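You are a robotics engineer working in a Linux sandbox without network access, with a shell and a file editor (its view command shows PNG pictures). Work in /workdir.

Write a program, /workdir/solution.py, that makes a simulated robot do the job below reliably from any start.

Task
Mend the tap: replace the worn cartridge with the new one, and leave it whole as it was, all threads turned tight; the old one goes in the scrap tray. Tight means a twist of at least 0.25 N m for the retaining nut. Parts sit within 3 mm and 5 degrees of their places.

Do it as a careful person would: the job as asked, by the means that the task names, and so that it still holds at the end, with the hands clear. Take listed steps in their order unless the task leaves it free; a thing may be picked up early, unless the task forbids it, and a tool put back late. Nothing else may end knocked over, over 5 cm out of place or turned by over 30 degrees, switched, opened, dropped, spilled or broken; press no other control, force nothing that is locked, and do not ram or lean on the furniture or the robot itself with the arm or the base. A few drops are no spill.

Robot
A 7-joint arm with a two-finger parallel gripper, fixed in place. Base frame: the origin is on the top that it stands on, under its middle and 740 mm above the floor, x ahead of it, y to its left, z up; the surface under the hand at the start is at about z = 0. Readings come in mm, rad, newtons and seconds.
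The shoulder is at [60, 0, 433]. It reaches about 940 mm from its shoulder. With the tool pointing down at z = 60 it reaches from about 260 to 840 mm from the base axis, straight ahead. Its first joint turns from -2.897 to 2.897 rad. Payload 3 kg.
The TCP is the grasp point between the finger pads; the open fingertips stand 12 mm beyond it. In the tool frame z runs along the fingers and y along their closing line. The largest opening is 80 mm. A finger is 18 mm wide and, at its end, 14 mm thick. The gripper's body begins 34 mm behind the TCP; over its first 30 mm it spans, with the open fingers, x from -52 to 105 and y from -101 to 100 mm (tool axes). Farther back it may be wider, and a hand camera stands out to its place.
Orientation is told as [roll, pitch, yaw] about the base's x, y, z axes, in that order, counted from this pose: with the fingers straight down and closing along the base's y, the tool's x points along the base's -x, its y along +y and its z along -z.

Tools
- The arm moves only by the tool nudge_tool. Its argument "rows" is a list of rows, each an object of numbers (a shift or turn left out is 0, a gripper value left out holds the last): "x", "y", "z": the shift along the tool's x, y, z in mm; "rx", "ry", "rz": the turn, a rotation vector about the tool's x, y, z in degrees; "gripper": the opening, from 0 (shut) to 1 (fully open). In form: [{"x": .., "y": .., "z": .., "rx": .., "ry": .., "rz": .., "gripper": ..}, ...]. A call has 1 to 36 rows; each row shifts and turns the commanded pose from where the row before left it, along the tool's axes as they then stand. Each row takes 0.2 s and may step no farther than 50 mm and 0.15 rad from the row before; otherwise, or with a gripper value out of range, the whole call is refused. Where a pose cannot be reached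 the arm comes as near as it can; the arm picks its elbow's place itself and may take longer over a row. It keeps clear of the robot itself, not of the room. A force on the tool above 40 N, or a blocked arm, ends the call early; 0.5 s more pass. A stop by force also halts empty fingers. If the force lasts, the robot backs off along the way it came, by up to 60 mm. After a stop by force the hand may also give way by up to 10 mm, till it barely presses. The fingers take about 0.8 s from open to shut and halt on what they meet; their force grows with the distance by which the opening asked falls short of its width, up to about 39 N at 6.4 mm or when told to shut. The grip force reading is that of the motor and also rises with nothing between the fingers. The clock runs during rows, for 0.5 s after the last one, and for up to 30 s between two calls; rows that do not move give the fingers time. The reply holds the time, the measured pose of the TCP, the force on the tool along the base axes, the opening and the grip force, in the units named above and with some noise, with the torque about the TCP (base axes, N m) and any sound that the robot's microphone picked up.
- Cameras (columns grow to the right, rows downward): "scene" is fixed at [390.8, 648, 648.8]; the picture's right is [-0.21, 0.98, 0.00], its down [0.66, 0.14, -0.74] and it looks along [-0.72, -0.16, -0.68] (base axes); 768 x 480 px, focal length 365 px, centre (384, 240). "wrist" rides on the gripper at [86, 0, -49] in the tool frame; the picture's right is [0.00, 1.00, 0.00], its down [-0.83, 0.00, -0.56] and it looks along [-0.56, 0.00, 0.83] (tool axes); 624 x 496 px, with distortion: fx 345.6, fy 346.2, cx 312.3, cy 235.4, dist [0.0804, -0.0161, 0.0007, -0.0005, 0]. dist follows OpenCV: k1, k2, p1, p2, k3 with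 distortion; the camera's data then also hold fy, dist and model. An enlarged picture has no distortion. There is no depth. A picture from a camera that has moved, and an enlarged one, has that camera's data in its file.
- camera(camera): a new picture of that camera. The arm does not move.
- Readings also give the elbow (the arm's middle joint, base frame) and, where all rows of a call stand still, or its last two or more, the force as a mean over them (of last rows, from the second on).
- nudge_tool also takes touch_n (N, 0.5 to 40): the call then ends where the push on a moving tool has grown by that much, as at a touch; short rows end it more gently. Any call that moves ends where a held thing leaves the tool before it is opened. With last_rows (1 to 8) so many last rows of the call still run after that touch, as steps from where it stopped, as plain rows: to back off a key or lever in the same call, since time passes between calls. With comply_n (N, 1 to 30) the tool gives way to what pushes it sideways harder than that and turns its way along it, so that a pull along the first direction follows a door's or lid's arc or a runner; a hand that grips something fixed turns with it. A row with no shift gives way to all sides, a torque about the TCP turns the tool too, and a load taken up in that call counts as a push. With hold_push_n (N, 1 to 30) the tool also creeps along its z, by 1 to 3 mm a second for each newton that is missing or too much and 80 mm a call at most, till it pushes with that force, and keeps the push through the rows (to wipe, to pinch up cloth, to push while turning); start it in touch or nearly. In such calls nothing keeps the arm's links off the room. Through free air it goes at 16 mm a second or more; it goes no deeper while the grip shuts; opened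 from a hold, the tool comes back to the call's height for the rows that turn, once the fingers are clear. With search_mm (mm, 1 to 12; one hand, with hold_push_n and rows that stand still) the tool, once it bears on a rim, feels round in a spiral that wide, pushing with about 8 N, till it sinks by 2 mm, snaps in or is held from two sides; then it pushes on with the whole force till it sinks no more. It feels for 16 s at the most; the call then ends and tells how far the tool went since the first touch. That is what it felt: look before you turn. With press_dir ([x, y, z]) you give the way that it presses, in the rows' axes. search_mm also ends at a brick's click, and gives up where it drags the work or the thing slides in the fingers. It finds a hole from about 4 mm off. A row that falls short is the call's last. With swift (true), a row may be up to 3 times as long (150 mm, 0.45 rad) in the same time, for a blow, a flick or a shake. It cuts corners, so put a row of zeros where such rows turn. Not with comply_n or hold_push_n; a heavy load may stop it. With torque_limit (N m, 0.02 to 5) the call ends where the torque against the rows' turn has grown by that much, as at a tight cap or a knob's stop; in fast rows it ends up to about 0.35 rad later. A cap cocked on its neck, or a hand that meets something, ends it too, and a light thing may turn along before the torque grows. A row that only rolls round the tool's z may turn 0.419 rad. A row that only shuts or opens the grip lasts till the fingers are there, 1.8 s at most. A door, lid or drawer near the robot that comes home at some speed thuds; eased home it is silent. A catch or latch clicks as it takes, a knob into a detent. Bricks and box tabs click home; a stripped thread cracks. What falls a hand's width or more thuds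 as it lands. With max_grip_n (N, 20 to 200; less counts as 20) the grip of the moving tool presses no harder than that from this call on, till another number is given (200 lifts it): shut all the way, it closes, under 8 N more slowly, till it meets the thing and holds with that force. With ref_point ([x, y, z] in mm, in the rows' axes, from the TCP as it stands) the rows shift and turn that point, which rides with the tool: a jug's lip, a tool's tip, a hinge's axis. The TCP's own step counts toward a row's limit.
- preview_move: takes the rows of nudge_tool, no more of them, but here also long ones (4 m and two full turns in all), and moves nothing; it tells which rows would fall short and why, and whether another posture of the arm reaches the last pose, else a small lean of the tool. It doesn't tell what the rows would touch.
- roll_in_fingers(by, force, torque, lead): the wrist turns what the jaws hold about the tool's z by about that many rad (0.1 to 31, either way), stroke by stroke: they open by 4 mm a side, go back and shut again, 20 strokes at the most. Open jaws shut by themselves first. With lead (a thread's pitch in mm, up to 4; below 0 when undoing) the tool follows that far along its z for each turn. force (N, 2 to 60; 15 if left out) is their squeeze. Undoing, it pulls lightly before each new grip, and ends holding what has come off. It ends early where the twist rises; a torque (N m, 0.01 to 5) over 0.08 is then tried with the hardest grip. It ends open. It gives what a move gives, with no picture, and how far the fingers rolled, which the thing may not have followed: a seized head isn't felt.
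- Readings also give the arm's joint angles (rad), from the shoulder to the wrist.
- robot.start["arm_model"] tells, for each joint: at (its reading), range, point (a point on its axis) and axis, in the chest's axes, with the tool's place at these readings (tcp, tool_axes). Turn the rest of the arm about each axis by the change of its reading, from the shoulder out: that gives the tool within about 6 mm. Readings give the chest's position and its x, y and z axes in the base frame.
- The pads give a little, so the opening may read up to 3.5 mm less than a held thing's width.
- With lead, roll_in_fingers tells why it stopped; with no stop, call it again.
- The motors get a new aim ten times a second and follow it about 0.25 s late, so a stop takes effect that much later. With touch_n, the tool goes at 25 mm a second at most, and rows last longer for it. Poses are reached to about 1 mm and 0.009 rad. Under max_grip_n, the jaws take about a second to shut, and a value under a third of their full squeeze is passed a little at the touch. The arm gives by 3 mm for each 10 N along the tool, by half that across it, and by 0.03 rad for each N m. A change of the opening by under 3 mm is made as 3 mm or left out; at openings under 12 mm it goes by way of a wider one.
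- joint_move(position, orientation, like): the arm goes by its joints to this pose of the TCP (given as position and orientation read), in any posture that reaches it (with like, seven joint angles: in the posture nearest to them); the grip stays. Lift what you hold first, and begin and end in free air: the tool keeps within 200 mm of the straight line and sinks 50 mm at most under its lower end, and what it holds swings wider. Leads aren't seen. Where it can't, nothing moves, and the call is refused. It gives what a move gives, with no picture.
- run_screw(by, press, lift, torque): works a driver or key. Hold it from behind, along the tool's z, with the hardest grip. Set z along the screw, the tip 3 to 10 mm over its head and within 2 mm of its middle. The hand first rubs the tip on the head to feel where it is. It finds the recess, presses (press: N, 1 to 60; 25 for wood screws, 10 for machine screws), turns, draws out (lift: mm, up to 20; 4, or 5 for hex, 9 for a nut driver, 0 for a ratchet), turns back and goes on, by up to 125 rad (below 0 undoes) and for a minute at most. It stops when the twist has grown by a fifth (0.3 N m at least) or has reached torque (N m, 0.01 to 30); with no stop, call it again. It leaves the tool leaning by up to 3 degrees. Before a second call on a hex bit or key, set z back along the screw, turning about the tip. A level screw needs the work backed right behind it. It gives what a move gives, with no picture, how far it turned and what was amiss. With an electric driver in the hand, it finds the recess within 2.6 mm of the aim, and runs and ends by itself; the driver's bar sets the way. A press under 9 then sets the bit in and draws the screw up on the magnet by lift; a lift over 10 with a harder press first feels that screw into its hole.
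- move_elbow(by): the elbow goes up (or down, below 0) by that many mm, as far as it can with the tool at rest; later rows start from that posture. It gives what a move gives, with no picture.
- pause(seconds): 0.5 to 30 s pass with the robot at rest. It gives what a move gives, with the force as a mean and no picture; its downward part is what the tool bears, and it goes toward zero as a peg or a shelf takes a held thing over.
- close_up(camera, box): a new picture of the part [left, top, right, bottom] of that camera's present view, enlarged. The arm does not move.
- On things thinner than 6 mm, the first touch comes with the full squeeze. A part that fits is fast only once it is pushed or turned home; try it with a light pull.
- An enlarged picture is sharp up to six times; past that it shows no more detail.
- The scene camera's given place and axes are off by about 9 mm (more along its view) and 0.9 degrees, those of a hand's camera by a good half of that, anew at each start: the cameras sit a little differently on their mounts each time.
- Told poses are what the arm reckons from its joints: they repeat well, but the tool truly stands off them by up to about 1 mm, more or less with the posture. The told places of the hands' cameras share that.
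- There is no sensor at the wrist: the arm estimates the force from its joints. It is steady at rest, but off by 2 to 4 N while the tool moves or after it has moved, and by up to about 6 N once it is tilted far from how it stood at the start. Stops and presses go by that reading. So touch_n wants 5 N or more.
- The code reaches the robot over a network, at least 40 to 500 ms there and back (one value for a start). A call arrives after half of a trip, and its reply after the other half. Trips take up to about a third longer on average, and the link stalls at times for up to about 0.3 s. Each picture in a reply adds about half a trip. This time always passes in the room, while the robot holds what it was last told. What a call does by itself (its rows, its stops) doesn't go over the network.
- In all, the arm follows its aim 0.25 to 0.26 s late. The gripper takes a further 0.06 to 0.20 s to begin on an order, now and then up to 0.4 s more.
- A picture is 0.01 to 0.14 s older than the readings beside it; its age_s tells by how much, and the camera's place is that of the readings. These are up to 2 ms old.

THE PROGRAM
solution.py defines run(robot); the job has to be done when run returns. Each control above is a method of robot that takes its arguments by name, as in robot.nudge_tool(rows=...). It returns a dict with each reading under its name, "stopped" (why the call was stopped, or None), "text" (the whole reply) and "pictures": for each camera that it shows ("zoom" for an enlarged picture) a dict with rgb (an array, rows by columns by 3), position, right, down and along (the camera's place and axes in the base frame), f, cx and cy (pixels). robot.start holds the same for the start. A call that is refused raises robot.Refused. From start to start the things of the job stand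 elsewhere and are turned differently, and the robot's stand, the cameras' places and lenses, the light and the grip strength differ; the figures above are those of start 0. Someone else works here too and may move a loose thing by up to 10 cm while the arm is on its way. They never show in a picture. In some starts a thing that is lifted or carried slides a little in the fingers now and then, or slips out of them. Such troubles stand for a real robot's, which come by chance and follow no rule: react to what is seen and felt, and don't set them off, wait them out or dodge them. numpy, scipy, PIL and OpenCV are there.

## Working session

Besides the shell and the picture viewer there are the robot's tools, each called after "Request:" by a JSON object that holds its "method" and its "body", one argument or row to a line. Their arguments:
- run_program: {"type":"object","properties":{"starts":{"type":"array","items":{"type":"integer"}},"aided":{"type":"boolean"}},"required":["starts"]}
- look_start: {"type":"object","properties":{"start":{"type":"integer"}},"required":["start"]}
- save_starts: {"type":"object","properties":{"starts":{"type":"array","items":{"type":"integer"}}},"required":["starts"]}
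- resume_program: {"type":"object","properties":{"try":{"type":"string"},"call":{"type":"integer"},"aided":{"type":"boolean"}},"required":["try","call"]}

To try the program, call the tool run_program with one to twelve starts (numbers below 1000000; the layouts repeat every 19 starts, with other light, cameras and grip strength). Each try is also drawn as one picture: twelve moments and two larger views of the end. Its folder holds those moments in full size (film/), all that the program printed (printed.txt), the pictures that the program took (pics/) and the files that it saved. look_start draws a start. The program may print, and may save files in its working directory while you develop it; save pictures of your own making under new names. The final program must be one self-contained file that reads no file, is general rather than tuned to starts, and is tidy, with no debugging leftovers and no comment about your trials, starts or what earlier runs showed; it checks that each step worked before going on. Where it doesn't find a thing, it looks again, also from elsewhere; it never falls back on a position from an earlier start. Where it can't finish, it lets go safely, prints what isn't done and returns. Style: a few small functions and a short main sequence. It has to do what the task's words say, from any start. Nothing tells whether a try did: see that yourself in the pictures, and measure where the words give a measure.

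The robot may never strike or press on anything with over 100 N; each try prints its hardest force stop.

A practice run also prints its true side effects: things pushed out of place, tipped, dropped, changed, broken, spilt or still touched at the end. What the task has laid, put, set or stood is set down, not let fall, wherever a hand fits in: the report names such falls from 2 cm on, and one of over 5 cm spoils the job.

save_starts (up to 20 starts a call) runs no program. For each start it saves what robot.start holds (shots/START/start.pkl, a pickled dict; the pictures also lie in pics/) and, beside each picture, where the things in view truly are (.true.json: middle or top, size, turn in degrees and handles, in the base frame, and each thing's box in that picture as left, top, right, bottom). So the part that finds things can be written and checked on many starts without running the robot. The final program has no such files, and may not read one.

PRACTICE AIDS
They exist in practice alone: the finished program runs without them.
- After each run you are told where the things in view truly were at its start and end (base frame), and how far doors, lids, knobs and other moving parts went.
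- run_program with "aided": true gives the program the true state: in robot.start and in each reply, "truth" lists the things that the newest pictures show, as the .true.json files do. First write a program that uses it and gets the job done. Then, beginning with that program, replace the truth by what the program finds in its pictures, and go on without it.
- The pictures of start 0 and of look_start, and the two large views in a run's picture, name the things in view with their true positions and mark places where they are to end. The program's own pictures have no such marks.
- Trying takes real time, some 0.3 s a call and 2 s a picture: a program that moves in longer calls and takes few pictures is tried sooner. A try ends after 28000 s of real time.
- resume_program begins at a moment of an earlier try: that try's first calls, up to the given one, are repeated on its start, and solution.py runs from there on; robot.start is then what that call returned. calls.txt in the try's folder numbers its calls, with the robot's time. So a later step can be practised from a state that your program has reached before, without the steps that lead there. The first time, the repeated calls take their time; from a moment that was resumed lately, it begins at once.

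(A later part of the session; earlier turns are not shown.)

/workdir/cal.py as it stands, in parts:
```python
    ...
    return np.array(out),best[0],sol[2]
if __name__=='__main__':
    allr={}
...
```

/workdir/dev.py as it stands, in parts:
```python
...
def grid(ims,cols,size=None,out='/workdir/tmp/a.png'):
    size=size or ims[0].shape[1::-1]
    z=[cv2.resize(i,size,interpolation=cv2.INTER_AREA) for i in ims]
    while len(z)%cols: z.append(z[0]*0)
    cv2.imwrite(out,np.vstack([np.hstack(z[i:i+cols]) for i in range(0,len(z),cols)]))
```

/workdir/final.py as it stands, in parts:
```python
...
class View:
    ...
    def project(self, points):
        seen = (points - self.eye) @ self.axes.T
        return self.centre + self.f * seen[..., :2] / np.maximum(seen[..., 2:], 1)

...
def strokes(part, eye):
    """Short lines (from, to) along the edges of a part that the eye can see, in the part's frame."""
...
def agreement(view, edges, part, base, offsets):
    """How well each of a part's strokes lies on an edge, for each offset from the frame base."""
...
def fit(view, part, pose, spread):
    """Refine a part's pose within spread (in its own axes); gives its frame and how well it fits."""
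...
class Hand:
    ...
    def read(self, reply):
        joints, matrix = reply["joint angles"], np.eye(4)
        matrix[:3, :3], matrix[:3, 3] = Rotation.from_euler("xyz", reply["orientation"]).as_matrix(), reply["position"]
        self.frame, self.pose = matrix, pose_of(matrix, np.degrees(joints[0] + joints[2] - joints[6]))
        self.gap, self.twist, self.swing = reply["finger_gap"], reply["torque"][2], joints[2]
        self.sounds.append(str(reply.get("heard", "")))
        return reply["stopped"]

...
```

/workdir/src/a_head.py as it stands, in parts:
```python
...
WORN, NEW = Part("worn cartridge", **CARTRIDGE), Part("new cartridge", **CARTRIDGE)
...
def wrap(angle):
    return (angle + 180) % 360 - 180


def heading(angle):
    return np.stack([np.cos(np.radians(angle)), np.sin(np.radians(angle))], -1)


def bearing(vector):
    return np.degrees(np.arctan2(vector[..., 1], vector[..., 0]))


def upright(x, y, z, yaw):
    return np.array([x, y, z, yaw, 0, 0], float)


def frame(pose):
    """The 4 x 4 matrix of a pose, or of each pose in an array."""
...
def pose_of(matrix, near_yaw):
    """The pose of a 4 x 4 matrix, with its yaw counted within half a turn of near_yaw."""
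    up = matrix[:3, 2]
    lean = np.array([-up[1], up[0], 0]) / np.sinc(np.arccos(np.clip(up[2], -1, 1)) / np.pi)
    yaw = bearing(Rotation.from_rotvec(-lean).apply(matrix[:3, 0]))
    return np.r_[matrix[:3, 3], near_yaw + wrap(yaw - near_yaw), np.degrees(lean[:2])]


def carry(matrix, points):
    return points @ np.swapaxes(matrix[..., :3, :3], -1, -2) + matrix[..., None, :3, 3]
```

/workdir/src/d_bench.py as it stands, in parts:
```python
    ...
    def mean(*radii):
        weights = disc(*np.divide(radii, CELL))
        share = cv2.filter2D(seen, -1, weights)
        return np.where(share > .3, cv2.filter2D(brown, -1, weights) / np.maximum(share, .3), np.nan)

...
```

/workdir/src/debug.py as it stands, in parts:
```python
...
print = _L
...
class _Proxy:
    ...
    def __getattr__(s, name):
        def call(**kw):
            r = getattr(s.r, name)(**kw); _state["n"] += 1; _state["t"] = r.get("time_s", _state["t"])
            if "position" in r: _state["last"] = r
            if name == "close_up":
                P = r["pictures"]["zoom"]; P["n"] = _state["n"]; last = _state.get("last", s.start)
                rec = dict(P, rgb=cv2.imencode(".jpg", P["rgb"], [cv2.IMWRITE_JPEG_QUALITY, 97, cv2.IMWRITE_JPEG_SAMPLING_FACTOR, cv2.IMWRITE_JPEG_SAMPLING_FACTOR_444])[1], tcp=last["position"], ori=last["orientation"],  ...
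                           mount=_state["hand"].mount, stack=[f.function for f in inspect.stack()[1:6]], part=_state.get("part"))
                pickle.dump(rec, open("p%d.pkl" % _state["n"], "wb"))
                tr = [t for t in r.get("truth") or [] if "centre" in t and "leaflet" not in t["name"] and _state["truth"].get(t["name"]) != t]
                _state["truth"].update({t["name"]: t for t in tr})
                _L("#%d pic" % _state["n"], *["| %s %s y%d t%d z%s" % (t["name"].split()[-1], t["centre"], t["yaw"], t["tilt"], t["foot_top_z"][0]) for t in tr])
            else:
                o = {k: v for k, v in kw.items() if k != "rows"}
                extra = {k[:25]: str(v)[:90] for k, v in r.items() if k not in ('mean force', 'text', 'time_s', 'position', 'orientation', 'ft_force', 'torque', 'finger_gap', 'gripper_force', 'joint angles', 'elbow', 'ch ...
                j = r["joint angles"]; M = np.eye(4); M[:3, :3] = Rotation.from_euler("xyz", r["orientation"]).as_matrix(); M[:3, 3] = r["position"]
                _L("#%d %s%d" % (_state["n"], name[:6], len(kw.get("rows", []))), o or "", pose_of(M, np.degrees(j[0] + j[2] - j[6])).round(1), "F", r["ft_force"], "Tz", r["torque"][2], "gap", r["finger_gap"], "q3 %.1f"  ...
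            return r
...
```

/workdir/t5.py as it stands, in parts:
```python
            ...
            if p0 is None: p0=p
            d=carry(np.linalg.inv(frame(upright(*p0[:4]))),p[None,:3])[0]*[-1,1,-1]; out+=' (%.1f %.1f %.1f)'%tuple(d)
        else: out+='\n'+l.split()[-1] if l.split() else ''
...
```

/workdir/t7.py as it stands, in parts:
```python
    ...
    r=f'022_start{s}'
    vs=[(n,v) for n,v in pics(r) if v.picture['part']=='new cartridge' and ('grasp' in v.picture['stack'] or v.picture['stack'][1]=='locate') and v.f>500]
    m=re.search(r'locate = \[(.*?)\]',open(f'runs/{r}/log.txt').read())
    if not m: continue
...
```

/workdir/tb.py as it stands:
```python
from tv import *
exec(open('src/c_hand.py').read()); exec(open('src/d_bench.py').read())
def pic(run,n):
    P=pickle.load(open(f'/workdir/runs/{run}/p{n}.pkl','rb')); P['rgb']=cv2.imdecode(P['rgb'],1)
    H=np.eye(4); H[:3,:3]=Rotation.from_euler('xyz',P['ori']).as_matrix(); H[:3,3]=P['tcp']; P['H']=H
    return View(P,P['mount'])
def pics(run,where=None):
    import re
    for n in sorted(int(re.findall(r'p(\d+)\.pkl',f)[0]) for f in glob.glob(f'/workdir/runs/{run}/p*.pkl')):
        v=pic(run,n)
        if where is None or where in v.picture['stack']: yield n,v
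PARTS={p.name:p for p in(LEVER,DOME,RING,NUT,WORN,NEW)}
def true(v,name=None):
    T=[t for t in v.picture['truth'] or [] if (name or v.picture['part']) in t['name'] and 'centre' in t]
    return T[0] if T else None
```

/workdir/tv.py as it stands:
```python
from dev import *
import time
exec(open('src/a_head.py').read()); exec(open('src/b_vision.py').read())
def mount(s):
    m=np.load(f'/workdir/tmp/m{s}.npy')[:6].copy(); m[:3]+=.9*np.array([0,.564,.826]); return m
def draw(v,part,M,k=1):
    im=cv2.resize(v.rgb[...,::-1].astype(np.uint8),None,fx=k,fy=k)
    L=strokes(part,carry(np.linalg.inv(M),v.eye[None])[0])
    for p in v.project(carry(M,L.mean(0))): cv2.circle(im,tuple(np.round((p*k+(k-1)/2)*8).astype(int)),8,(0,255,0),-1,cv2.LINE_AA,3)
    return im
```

View /workdir/tmp/a.png

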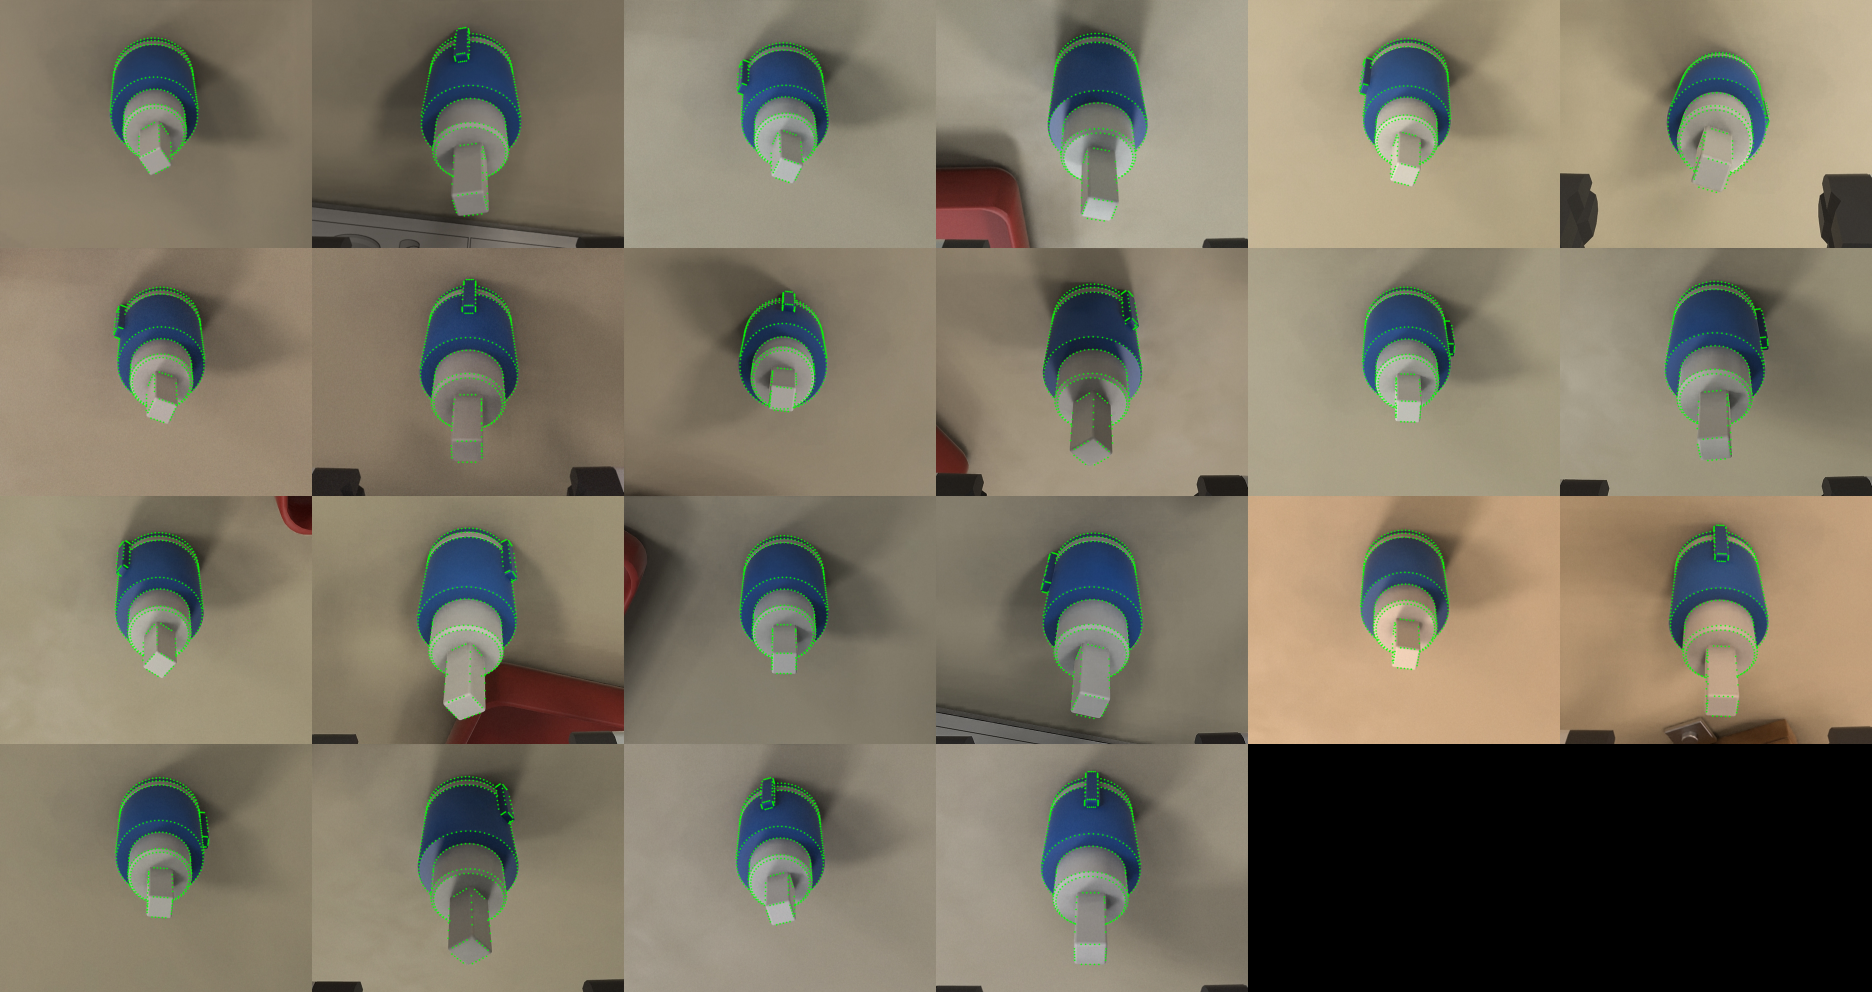

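```bash
cd /workdir; cat > t8.py <<'E'
from tb import *
import re
ims=[]
for s in (19,21,28,40,41,42,43,44,46,48,49,50):
    r=f'022_start{s}'
    L=open(f'runs/{r}/log.txt').read()
    m=re.search(r'grasp = M\[(.*?)\]',L)
    if not m: continue
    held=frame(np.array(m.group(1).split(),float))
    vs=[(n,v) for n,v in pics(r,'inhand')]
    print(s,'grasp',pose_of(held,0))
    for n,v in vs[:1]+vs[1:][-2:]:
        H=v.picture['H']
        M,sc=fit(v,NEW,pose_of(H@held,0),[2,2,5,6,3,3])
        g=pose_of(np.linalg.inv(H)@M@frame([0,0,41.5,0,0,0]),0)
        t=true(v)
        print('   ',n,g,round(sc,2),v.picture['gap'], t and (round(wrap(pose_of(M,0)[3]-t['yaw']+90),1), t['tilt'], round(M[2,3]-t['foot_top_z'][0],1)))
        ims.append(draw(v,NEW,M))
grid(ims,6,(312,248))
E
time python3 t8.py
```

```text
19 grasp [   0.19    0.    -42.3  -162.65    0.23   -0.29]
    76 [   0.51   -1.25   -1.01 -169.55    0.07    0.14] 3.29 33.5 (np.float64(-0.4), 0, np.float64(-0.3))
    96 [   0.78   -1.17   -1.2  -169.18    0.31    0.19] 3.52 33.5 (np.float64(0.6), 0, np.float64(-0.4))
    98 [   0.59   -1.24   -1.24 -169.4     0.11    0.05] 3.6 33.5 (np.float64(-0.2), 0, np.float64(-0.1))
21 grasp [ -0.42   0.   -42.1  161.86   0.    -0.11]
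    75 [  0.16  -0.91  -0.71 160.82  -0.1    0.38] 3.16 33.7 (np.float64(175.7), 0, np.float64(-0.2))
    95 [  0.83  -0.76  -0.56 162.53  -0.04   0.15] 3.36 33.7 (np.float64(177.5), 0, np.float64(-0.7))
    97 [  0.58  -1.29  -0.33 164.9   -0.02   0.34] 3.43 33.7 (np.float64(179.9), 0, np.float64(-0.6))
28 grasp [ 16.81   0.   -37.84 160.78  -0.48 -24.87]
    75 [  0.6   -0.71  -0.47 161.45  -0.16 -24.78] 3.37 33.8 (np.float64(90.6), 0, np.float64(-0.7))
    77 [  0.61  -1.18  -0.51 162.28  -0.1  -26.74] 3.11 33.7 (np.float64(83.5), 0, np.float64(-0.4))
40 grasp [   0.1     0.    -41.5  -176.54    0.17   -0.11]
    77 [   1.36   -0.43   -0.65 -179.66    0.15    0.37] 3.21 33.9 (np.float64(1.2), 0, np.float64(-0.4))
41 grasp [  0.35   0.   -41.9  130.2   -0.11   0.17]
    76 [  0.52  -0.73  -0.98 129.06  -0.06   0.22] 3.67 33.6 (np.float64(0.1), 0, np.float64(-0.7))
    96 [  0.1   -0.48  -0.15 127.69  -0.3    0.34] 3.85 33.6 (np.float64(-1.3), 1, np.float64(0.1))
    98 [ -0.45  -1.04  -1.42 127.74  -0.04   0.45] 4.08 33.6 (np.float64(-1.4), 0, np.float64(-0.2))
42 grasp [ -0.4    0.   -40.8   96.45   0.4    0.23]
    80 [ 0.28  0.44  0.57 91.65  0.46  0.53] 3.73 33.7 (np.float64(-3.4), 0, np.float64(-0.1))
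    100 [ 0.13  0.38  0.74 94.07  0.37  0.44] 4.13 33.7 (np.float64(-1.0), 0, np.float64(0.1))
    102 [-0.02  0.28  0.56 93.42  0.32  0.45] 3.97 33.7 (np.float64(-1.7), 1, np.float64(0.6))
43 grasp [ -0.82   0.   -40.8  120.19   0.11  -0.  ]
    77 [  0.83   0.73   0.72 118.5   -0.14   0.84] 3.23 33.8 (np.float64(-1.6), 0, np.float64(-0.2))
    97 [  1.04   0.44   0.03 119.39   0.12   0.7 ] 3.47 33.8 (np.float64(-0.7), 0, np.float64(-0.7))
    99 [  0.42   0.73   0.35 117.41   0.04   0.49] 3.52 33.8 (np.float64(-2.8), 0, np.float64(0.2))
44 grasp [  -0.93    0.    -41.89 -101.72   -0.      0.4 ]
    77 [   0.61   -0.19   -0.48 -104.86   -0.05    1.18] 3.45 34.0 (np.float64(4.8), 0, np.float64(-0.4))
    97 [   0.58   -0.23   -0.5  -105.9     0.11    1.09] 3.64 34.0 (np.float64(3.9), 0, np.float64(-0.8))
    99 [   0.66   -0.27   -0.67 -106.09    0.01    1.1 ] 3.6 34.0 (np.float64(3.6), 0, np.float64(-0.1))
46 grasp [  0.1    0.   -42.    65.75  -0.11   0.29]
    79 [ 2.46 -0.95 -1.33 67.34 -0.05  0.3 ] 3.62 34.1 (np.float64(1.6), 0, np.float64(-0.5))
    99 [ 2.55 -1.08 -1.55 69.47 -0.1   0.23] 3.69 33.9 (np.float64(7.8), 0, np.float64(-0.2))
    101 [ 2.26 -1.05 -1.24 64.75 -0.16  0.16] 4.07 33.9 (np.float64(3.0), 0, np.float64(-0.2))
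48 grasp [   0.14    0.    -41.9  -176.89    0.      0.  ]
    91 [  0.85  -0.57   0.11 174.75   0.36  -0.16] 3.47 33.8 (np.float64(-1.2), 0, np.float64(0.2))
    111 [  0.56  -0.32  -0.16 175.67   0.41   0.24] 3.73 33.8 (np.float64(0.4), 0, np.float64(0.1))
    113 [  1.75  -0.08  -0.63 175.34   0.35   0.81] 3.35 33.8 (np.float64(-0.6), 0, np.float64(-0.4))
49 grasp [  0.33   0.   -41.4  130.47   0.29  -0.06]
    82 [  1.4    0.24  -0.18 127.92   0.08   0.86] 3.27 33.7 (np.float64(-0.3), 0, np.float64(-0.2))
    102 [  1.18   0.28   0.02 125.72  -0.24   0.79] 3.7 33.7 (np.float64(-2.5), 0, np.float64(0.5))
    104 [  0.86  -0.26  -0.57 125.03  -0.23   0.95] 3.6 33.7 (np.float64(-3.2), 0, np.float64(-0.4))
50 grasp [  0.73   0.   -40.8  178.56  -0.    -0.11]
    79 [  1.75   1.12  -0.07 178.71  -0.2    1.2 ] 2.95 33.8 (np.float64(1.1), 0, np.float64(-0.4))
    99 [  1.74   1.15  -0.38 176.82  -0.09   0.94] 3.04 33.8 (np.float64(-0.9), 0, np.float64(-0.9))
    101 [  1.56   1.26  -0.6  179.12  -0.16   1.05] 3.25 33.8 (np.float64(1.5), 0, np.float64(-0.2))
real	0m21.247s
user	0m21.543s
sys	0m0.301s
```

View /workdir/tmp/a.png

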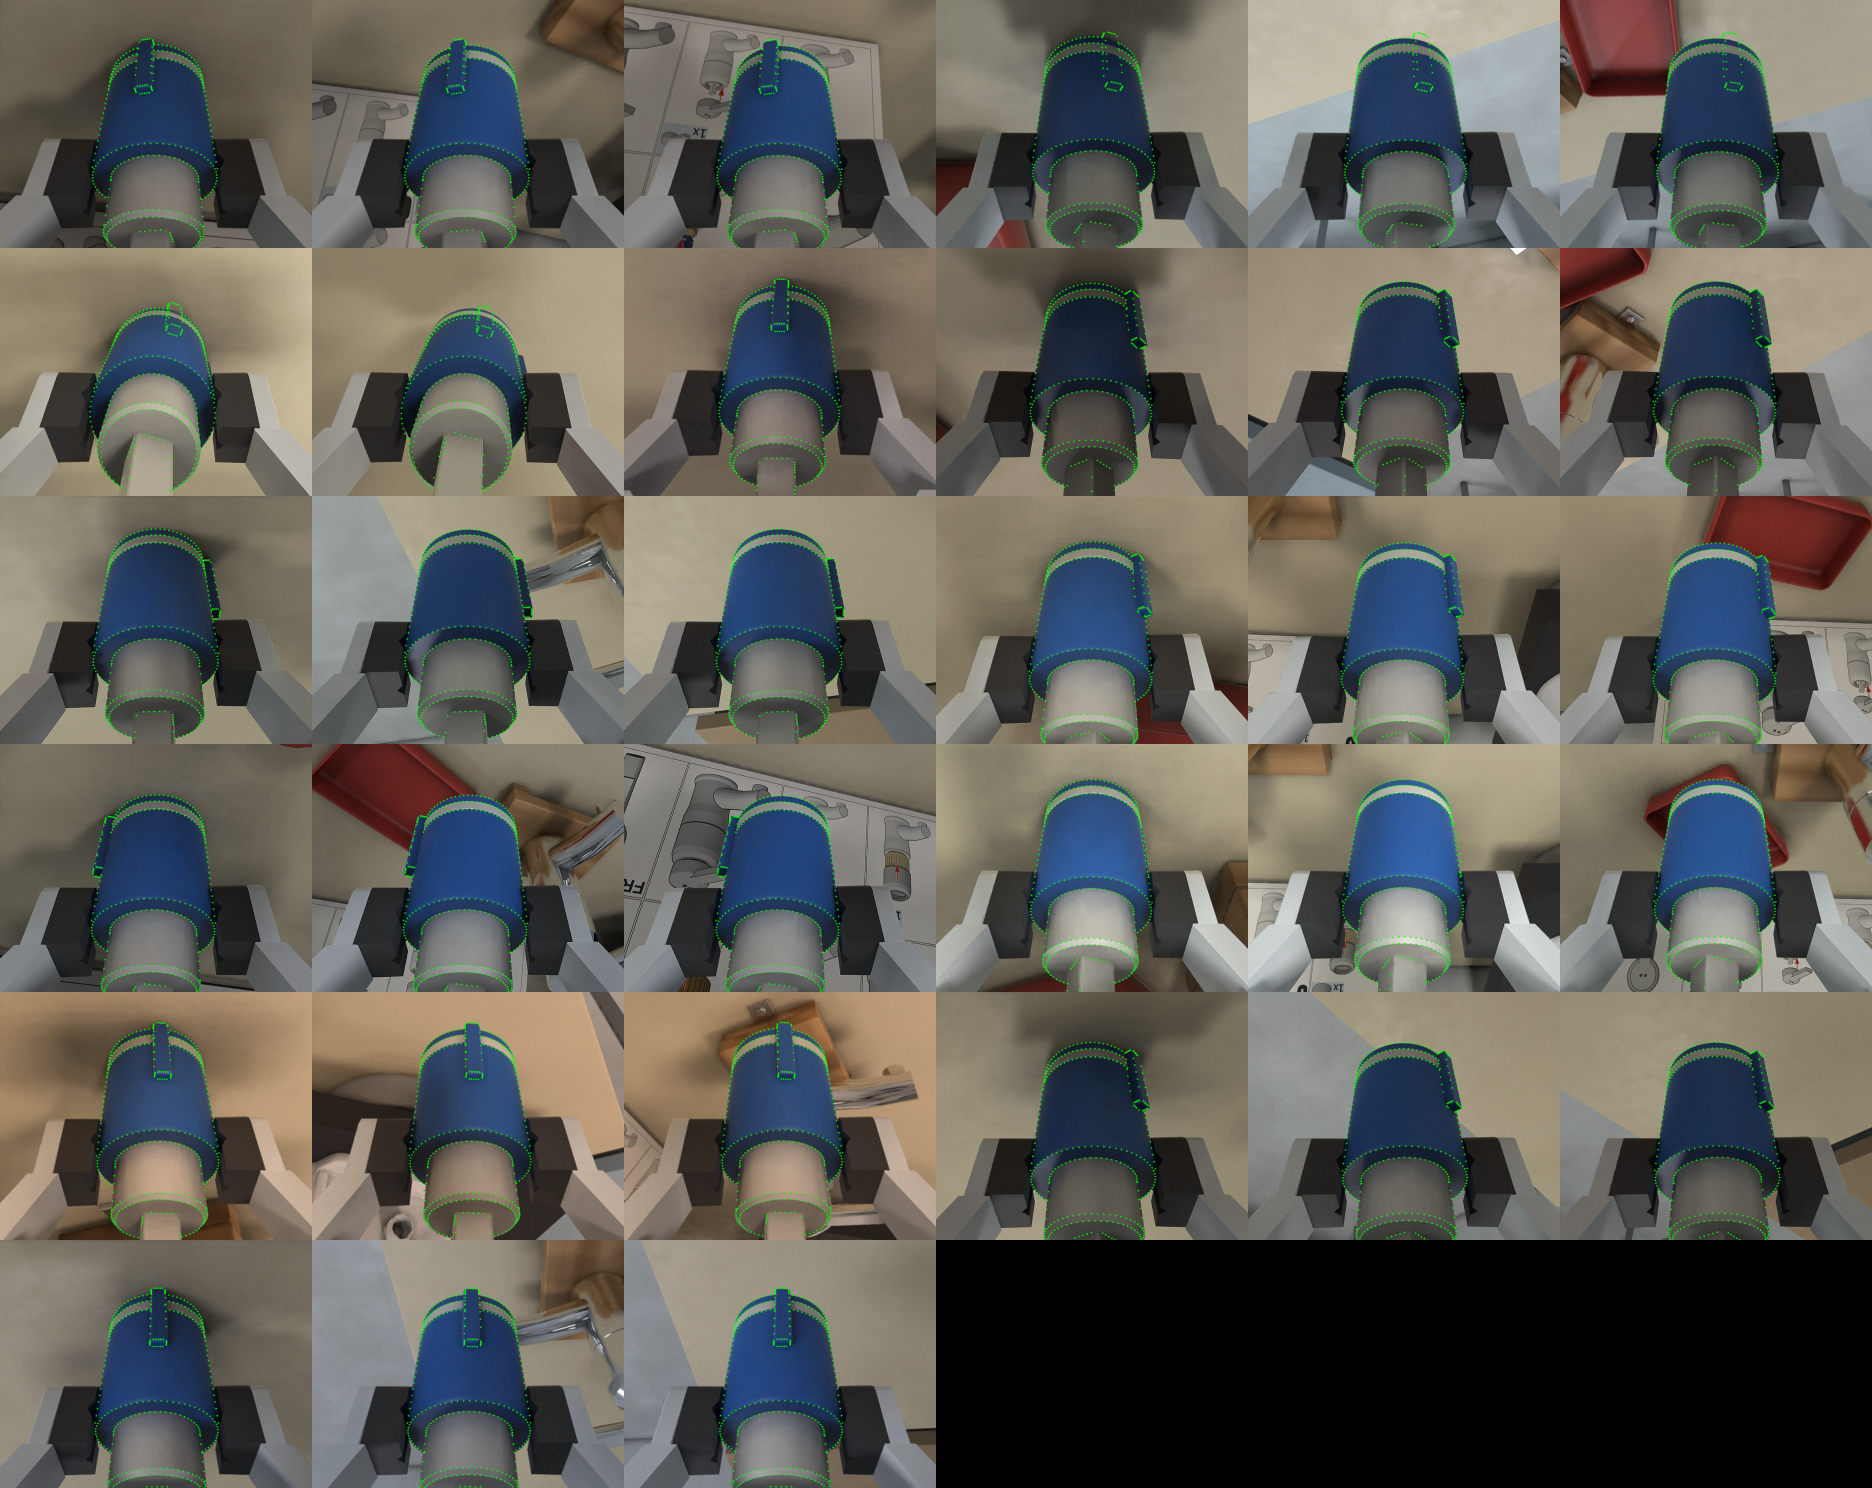

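```bash
cd /workdir; cat > t9.py <<'E'
from tb import *
import re
def refine(view, part, matrix, spread):
    """Pull a part's strokes onto the nearest edges."""
    scale, edges, spread = view.scale(matrix[:3, 3]), view.edges(1.2), np.array(spread, float)
    base, lower = matrix @ frame([0, 0, part.grip, 0, 0, 0]), frame([0, 0, -part.grip, 0, 0, 0])
    offset = np.zeros(6)
    lines = strokes(part, carry(np.linalg.inv(matrix), view.eye[None])[0])
    def pixels(offset): return view.project(carry(base @ frame(offset * spread) @ lower, lines))
    for reach in (.6, .45, .3, .3):
        ends = pixels(offset); normal = heading(bearing(ends[1] - ends[0]) + 90)
        steps = np.linspace(-1, 1, 21)[:, None] * max(2.5, reach * scale)
        xx, xy, yy = cv2.split(cv2.remap(edges, np.float32(ends.mean(0) + steps[..., None] * normal), None, cv2.INTER_LINEAR))
        x, y = normal.T
        across = np.maximum(xx * x * x + 2 * xy * x * y + yy * y * y, 0)
        sharp = (across / (across.max(0) + 1e-9)) ** 6 + 1e-9
        target = (ends.mean(0) * normal).sum(1) + (steps * sharp).sum(0) / sharp.sum(0)
        peak = across.argmax(0)
        weight = np.clip(np.log((across.max(0) + 1e-4) / ((xx + yy - across).max(0) + 1e-4)) / 3, 0, 1) * (peak > 0) * (peak < 20)
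        offset = least_squares(lambda o: np.r_[((pixels(o).mean(0) * normal).sum(1) - target) * weight / scale / .15, o], offset, loss="soft_l1").x
    return base @ frame(offset * spread) @ lower
if __name__=='__main__':
  for s in (19,40,41,42,43,44,46,48,49,50):
    r=f'022_start{s}'
    L=open(f'runs/{r}/log.txt').read()
    m=re.search(r'grasp = M\[(.*?)\]',L)
    held=frame(np.array(m.group(1).split(),float))
    vs=[(n,v) for n,v in pics(r,'inhand')]
    print(s,'grasp',pose_of(held,0))
    for n,v in vs[:1]+vs[1:][-3:]:
        H=v.picture['H']
        M,sc=fit(v,NEW,pose_of(H@held,0),[2,2,5,6,3,3])
        g=lambda M:pose_of(np.linalg.inv(H)@M@frame([0,0,41.5,0,0,0]),0)
        M2=refine(v,NEW,M,[2,2,5,6,3,3])
        t=true(v)
        print('   ',n,g(M),g(M2),round(sc,2), t and "%.1f %.1f"%(wrap(pose_of(M,0)[3]-t['yaw']+90),wrap(pose_of(M2,0)[3]-t['yaw']+90)))
E
time python3 t9.py
```

```text
19 grasp [   0.19    0.    -42.3  -162.65    0.23   -0.29]
    76 [   0.51   -1.25   -1.01 -169.55    0.07    0.14] [   0.29   -1.23   -0.86 -169.43    0.09    0.06] 3.29 -0.4 -0.2
    94 [   0.59   -1.4    -1.06 -168.63    0.15    0.33] [   0.12   -1.41   -0.76 -169.16    0.05    0.  ] 3.49 0.8 0.3
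    96 [   0.78   -1.17   -1.2  -169.18    0.31    0.19] [   0.5    -1.16   -1.02 -169.26    0.16    0.12] 3.52 0.6 0.5
    98 [   0.59   -1.24   -1.24 -169.4     0.11    0.05] [   0.28   -1.23   -1.04 -169.2     0.05   -0.05] 3.6 -0.2 -0.0
40 grasp [   0.1     0.    -41.5  -176.54    0.17   -0.11]
    77 [   1.36   -0.43   -0.65 -179.66    0.15    0.37] [  1.22  -0.43  -0.63 179.15   0.07   0.39] 3.21 1.2 0.1
41 grasp [  0.35   0.   -41.9  130.2   -0.11   0.17]
    76 [  0.52  -0.73  -0.98 129.06  -0.06   0.22] [  0.12  -0.79  -0.71 127.51  -0.12   0.14] 3.67 0.1 -1.4
    94 [ -0.21  -0.85  -1.05 127.45  -0.1    0.44] [ -0.35  -0.87  -0.95 127.13  -0.06   0.35] 4.02 -1.7 -2.0
    96 [  0.1   -0.48  -0.15 127.69  -0.3    0.34] [ -0.07  -0.51  -0.03 127.38  -0.22   0.22] 3.85 -1.3 -1.6
    98 [ -0.45  -1.04  -1.42 127.74  -0.04   0.45] [ -0.58  -1.04  -1.31 127.05  -0.04   0.43] 4.08 -1.4 -2.1
42 grasp [ -0.4    0.   -40.8   96.45   0.4    0.23]
    80 [ 0.28  0.44  0.57 91.65  0.46  0.53] [ 0.08  0.41  0.7  91.87  0.55  0.51] 3.73 -3.4 -3.1
    98 [ 0.02  0.25  0.66 94.28  0.49  0.44] [-0.22  0.32  0.81 92.33  0.37  0.39] 3.88 -0.8 -2.7
    100 [ 0.13  0.38  0.74 94.07  0.37  0.44] [-0.02  0.41  0.84 92.28  0.27  0.49] 4.13 -1.0 -2.8
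    102 [-0.02  0.28  0.56 93.42  0.32  0.45] [-0.15  0.26  0.67 92.32  0.34  0.41] 3.97 -1.7 -2.8
43 grasp [ -0.82   0.   -40.8  120.19   0.11  -0.  ]
    77 [  0.83   0.73   0.72 118.5   -0.14   0.84] [  0.28   0.82   1.11 117.64   0.05   0.56] 3.23 -1.6 -2.5
    95 [  0.52   0.86   0.09 119.24   0.3    1.07] [  0.27   0.98   0.22 117.31  -0.04   0.55] 3.24 -0.7 -2.7
    97 [  1.04   0.44   0.03 119.39   0.12   0.7 ] [  0.65   0.43   0.27 117.31  -0.     0.52] 3.47 -0.7 -2.8
    99 [  0.42   0.73   0.35 117.41   0.04   0.49] [  0.22   0.73   0.44 117.5    0.02   0.5 ] 3.52 -2.8 -2.7
44 grasp [  -0.93    0.    -41.89 -101.72   -0.      0.4 ]
    77 [   0.61   -0.19   -0.48 -104.86   -0.05    1.18] [   0.28   -0.17   -0.24 -105.9    -0.15    0.91] 3.45 4.8 3.8
    95 [   0.78   -0.23   -0.71 -104.92    0.07    1.28] [   0.23   -0.2    -0.28 -106.19   -0.17    0.8 ] 3.54 4.9 3.6
    97 [   0.58   -0.23   -0.5  -105.9     0.11    1.09] [   0.05   -0.16   -0.19 -106.18   -0.04    0.9 ] 3.64 3.9 3.6
    99 [   0.66   -0.27   -0.67 -106.09    0.01    1.1 ] [   0.11   -0.2    -0.3  -106.33   -0.09    0.81] 3.6 3.6 3.4
46 grasp [  0.1    0.   -42.    65.75  -0.11   0.29]
    79 [ 2.46 -0.95 -1.33 67.34 -0.05  0.3 ] [ 2.16 -0.92 -1.12 65.73 -0.02  0.13] 3.62 1.6 0.0
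    97 [ 2.83 -0.99 -1.38 63.7  -0.04  0.17] [ 2.65 -0.94 -1.3  64.1  -0.05  0.23] 3.98 2.0 2.4
    99 [ 2.55 -1.08 -1.55 69.47 -0.1   0.23] [ 2.33 -1.08 -1.41 63.79 -0.05  0.15] 3.69 7.8 2.1
    101 [ 2.26 -1.05 -1.24 64.75 -0.16  0.16] [ 2.03 -0.98 -1.13 64.22 -0.14  0.23] 4.07 3.0 2.5
48 grasp [   0.14    0.    -41.9  -176.89    0.      0.  ]
    91 [  0.85  -0.57   0.11 174.75   0.36  -0.16] [  0.5   -0.55   0.32 175.42   0.49  -0.25] 3.47 -1.2 -0.5
    109 [  1.29  -0.26  -0.15 174.74   0.34   0.08] [  0.94  -0.2    0.09 175.72   0.41   0.02] 3.46 -1.1 -0.2
    111 [  0.56  -0.32  -0.16 175.67   0.41   0.24] [ -0.04  -0.35   0.2  175.71   0.37  -0.15] 3.73 0.4 0.5
    113 [  1.75  -0.08  -0.63 175.34   0.35   0.81] [  0.69  -0.09   0.13 175.74   0.36   0.  ] 3.35 -0.6 -0.2
49 grasp [  0.33   0.   -41.4  130.47   0.29  -0.06]
    82 [  1.4    0.24  -0.18 127.92   0.08   0.86] [  0.92   0.23   0.17 126.63  -0.07   0.43] 3.27 -0.3 -1.6
    100 [  0.84   0.04  -0.5  127.35   0.02   0.71] [  0.66   0.02  -0.38 126.17  -0.07   0.55] 3.72 -0.8 -2.0
    102 [  1.18   0.28   0.02 125.72  -0.24   0.79] [  1.     0.29   0.16 126.04  -0.22   0.58] 3.7 -2.5 -2.1
    104 [  0.86  -0.26  -0.57 125.03  -0.23   0.95] [  0.44  -0.26  -0.25 126.06  -0.16   0.58] 3.6 -3.2 -2.1
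50 grasp [  0.73   0.   -40.8  178.56  -0.    -0.11]
    79 [  1.75   1.12  -0.07 178.71  -0.2    1.2 ] [  0.85   1.2    0.57 178.39  -0.2    0.41] 2.95 1.1 0.7
    97 [  1.94   1.6   -0.94 179.48   0.05   1.31] [  0.38   1.57   0.08 178.32  -0.05   0.31] 3.12 1.8 0.6
    99 [  1.74   1.15  -0.38 176.82  -0.09   0.94] [  0.72   1.08   0.25 178.23  -0.02   0.37] 3.04 -0.9 0.5
    101 [  1.56   1.26  -0.6  179.12  -0.16   1.05] [  0.52   1.24   0.06 178.37  -0.15   0.36] 3.25 1.5 0.7
real	0m25.986s
user	0m26.121s
sys	0m0.528s
```

```bash
cd /workdir; cat > t10.py <<'E'
from t9 import *
import copy
items=[]
for s in (19,21,28,40,41,42,43,44,46,48,49,50):
    r=f'022_start{s}'
    L=open(f'runs/{r}/log.txt').read()
    m=re.search(r'grasp = M\[(.*?)\]',L)
    held=frame(np.array(m.group(1).split(),float))
    c=np.array(re.search(r'locate = \[(.*?)\]',L).group(1).split(),float)
    vs=[(n,v) for n,v in pics(r,'inhand')]
    print(s,[carry(np.linalg.inv(v.picture['H']),np.array([v.picture['position']]))[0] for n,v in vs[:4]])
    for n,v in vs[:1]+vs[3:5]:
        t=true(v)
        if not t or v.picture['gap']<30: continue
        p=pose_of(v.picture['H']@held,0); p[3]=t['yaw']-90
        M,sc=fit(v,NEW,p,[2,2,5,0,3,3]); M=refine(v,NEW,M,[2,2,5,1e-3,3,3]); items.append((v,M))
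    for n,v in [(n,v) for n,v in pics(r) if v.picture['part']=='new cartridge' and ('grasp' in v.picture['stack'] or v.picture['stack'][1]=='locate') and v.f>500][-2:]:
        t=true(v)
        M,sc=fit(v,NEW,upright(*c[:2],0,t['yaw']-90),[2,2,0,0,0,0]); M=refine(v,NEW,M,[2,2,1,1e-3,1e-3,1e-3]); items.append((v,M))
E_=[v.edges(1.2) for v,M in items]
pickle.dump([(v,M) for v,M in items],open('tmp/items.pkl','wb'))
def score(d):
    p=copy.copy(NEW); p.boxes=(((-d[0],-d[0],d[1]),(d[0],d[0],d[2])),((d[7],-d[3],d[4]),(d[5],d[3],d[6]))); p.rims=()
    p0=copy.copy(p)
    return sum((agreement(v,e,p,M,np.zeros((1,6)))-1).sum() for (v,M),e in zip(items,E_))
d=np.array([4.3,54,74,2.4,.3,20.2,23,17])
for it in range(2):
    for i in range(8):
        xs=np.arange(-1.5,1.51,.15)
        sc=[score(d+np.eye(8)[i]*x) for x in xs]; d[i]+=xs[np.argmax(sc)]
        print(i,d[i],np.round((np.array(sc)-max(sc))/10).astype(int))
print(d)
E
time python3 t10.py
```

```text
19 [array([-85.83,  -1.27,  47.57]), array([-85.56,  -1.3 ,  47.37]), array([-86.28,  -1.4 ,  47.47]), array([-85.82,  -1.35,  47.74])]
21 [array([-85.87,  -0.81,  47.7 ]), array([-85.87,  -0.91,  47.7 ]), array([-85.05,  -0.53,  47.9 ]), array([-85.92,  -1.04,  47.6 ])]
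28 [array([-84.42,  -0.71,  48.  ]), array([-84.82,  -1.03,  47.93])]
40 [array([-86.71,  -0.52,  47.73])]
41 [array([-87.04,  -0.65,  47.54]), array([-87.  ,   0.01,  48.1 ]), array([-87.1 ,  -0.49,  47.8 ]), array([-86.8 ,  -0.09,  47.2 ])]
42 [array([-84.77,   0.28,  47.34]), array([-84.67,   0.48,  47.54]), array([-84.84,   0.36,  47.47]), array([-84.6 ,   0.6 ,  47.44])]
43 [array([-86.3 ,   0.65,  48.4 ]), array([-86.4 ,   0.85,  47.9 ]), array([-86.5 ,   0.25,  48.  ]), array([-86.21,   0.74,  47.97])]
44 [array([-87.3 ,  -0.35,  47.51]), array([-87.39,  -0.38,  47.41]), array([-87.05,  -0.41,  47.29]), array([-87.27,  -0.48,  47.59])]
46 [array([-85.3 ,  -0.76,  47.23]), array([-85.3 ,  -1.01,  47.73]), array([-85.5 ,  -1.38,  48.03]), array([-85.4 ,  -1.11,  47.63])]
48 [array([-86.98,  -0.68,  47.45]), array([-87.  ,  -0.51,  47.82]), array([-87.1 ,  -0.7 ,  47.72]), array([-87.1 ,  -0.62,  47.42])]
49 [array([-84.82,   0.43,  47.65]), array([-85.12,   0.46,  47.56]), array([-84.74,   0.22,  47.95]), array([-84.87,  -0.17,  47.55])]
50 [array([-86.37,   1.07,  47.73]), array([-86.2 ,   1.02,  47.64]), array([-85.78,   1.05,  47.64]), array([-86.36,   1.05,  47.44])]
0 4.449999999999999 [-397 -389 -378 -361 -324 -266 -204 -152 -100  -42   -2    0  -55 -152 -247 -306 -337 -360 -376 -388 -394]
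1 54.0 [-76 -77 -78 -78 -75 -57 -48 -44 -33 -10   0 -17 -43 -51 -53 -58 -62 -63 -64 -65 -66]
2 73.7 [-120 -108  -91  -72  -49  -28  -13   -4    0   -3  -13  -24  -37  -51  -64  -77  -89 -100 -111 -121 -130]
3 2.249999999999999 [-272 -252 -226 -191 -153 -105  -54  -18   -2    0   -6  -34  -78 -120 -163 -199 -234 -263 -291 -320 -340]
4 1.0499999999999987 [-144 -138 -131 -125 -117 -108  -98  -86  -72  -56  -40  -27  -15   -7   -2    0   -2   -7  -16  -27  -44]
5 20.2 [-265 -253 -234 -215 -202 -183 -152 -106  -55  -18    0   -6  -41 -101 -179 -254 -304 -331 -346 -357 -364]
6 23.75 [-169 -169 -165 -159 -151 -143 -129 -113  -91  -65  -41  -22  -11   -9   -9    0    0   -8  -24  -45  -67]
7 17.45 [-169 -165 -165 -160 -158 -157 -154 -135 -121 -101  -78  -51  -15    0   -2  -19  -49  -73  -94 -115 -127]
0 4.449999999999998 [-398 -384 -363 -329 -283 -236 -188 -134  -67  -13    0  -50 -143 -242 -316 -358 -384 -396 -403 -406 -411]
1 54.0 [-77 -78 -77 -78 -74 -56 -49 -45 -33 -10   0 -17 -44 -53 -53 -58 -62 -64 -64 -66 -65]
2 73.7 [-135 -128 -120 -108  -91  -72  -49  -28  -13   -4    0   -3  -13  -24  -37  -51  -64  -77  -89 -100 -111]
3 2.2499999999999982 [-405 -400 -385 -360 -311 -248 -166  -87  -31   -4    0   -7  -34  -76 -138 -207 -277 -336 -376 -408 -440]
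4 1.1999999999999977 [-128 -117 -104  -87  -69  -49  -32  -19  -10   -4   -1    0   -4  -11  -23  -40  -59  -77  -94 -106 -117]
5 20.2 [-267 -258 -243 -223 -198 -166 -121  -75  -32   -7    0  -11  -34  -81 -151 -225 -290 -331 -357 -378 -391]
6 23.9 [-185 -176 -161 -142 -118  -92  -68  -48  -33  -24   -5    0   -8  -28  -52  -79 -106 -134 -160 -182 -203]
7 17.599999999999998 [-167 -165 -164 -161 -143 -126 -109  -89  -62  -24   -4    0  -10  -38  -67  -90 -111 -123 -137 -147 -157]
[ 4.45 54.   73.7   2.25  1.2  20.2  23.9  17.6 ]
real	1m0.100s
user	0m59.772s
sys	0m1.163s
```

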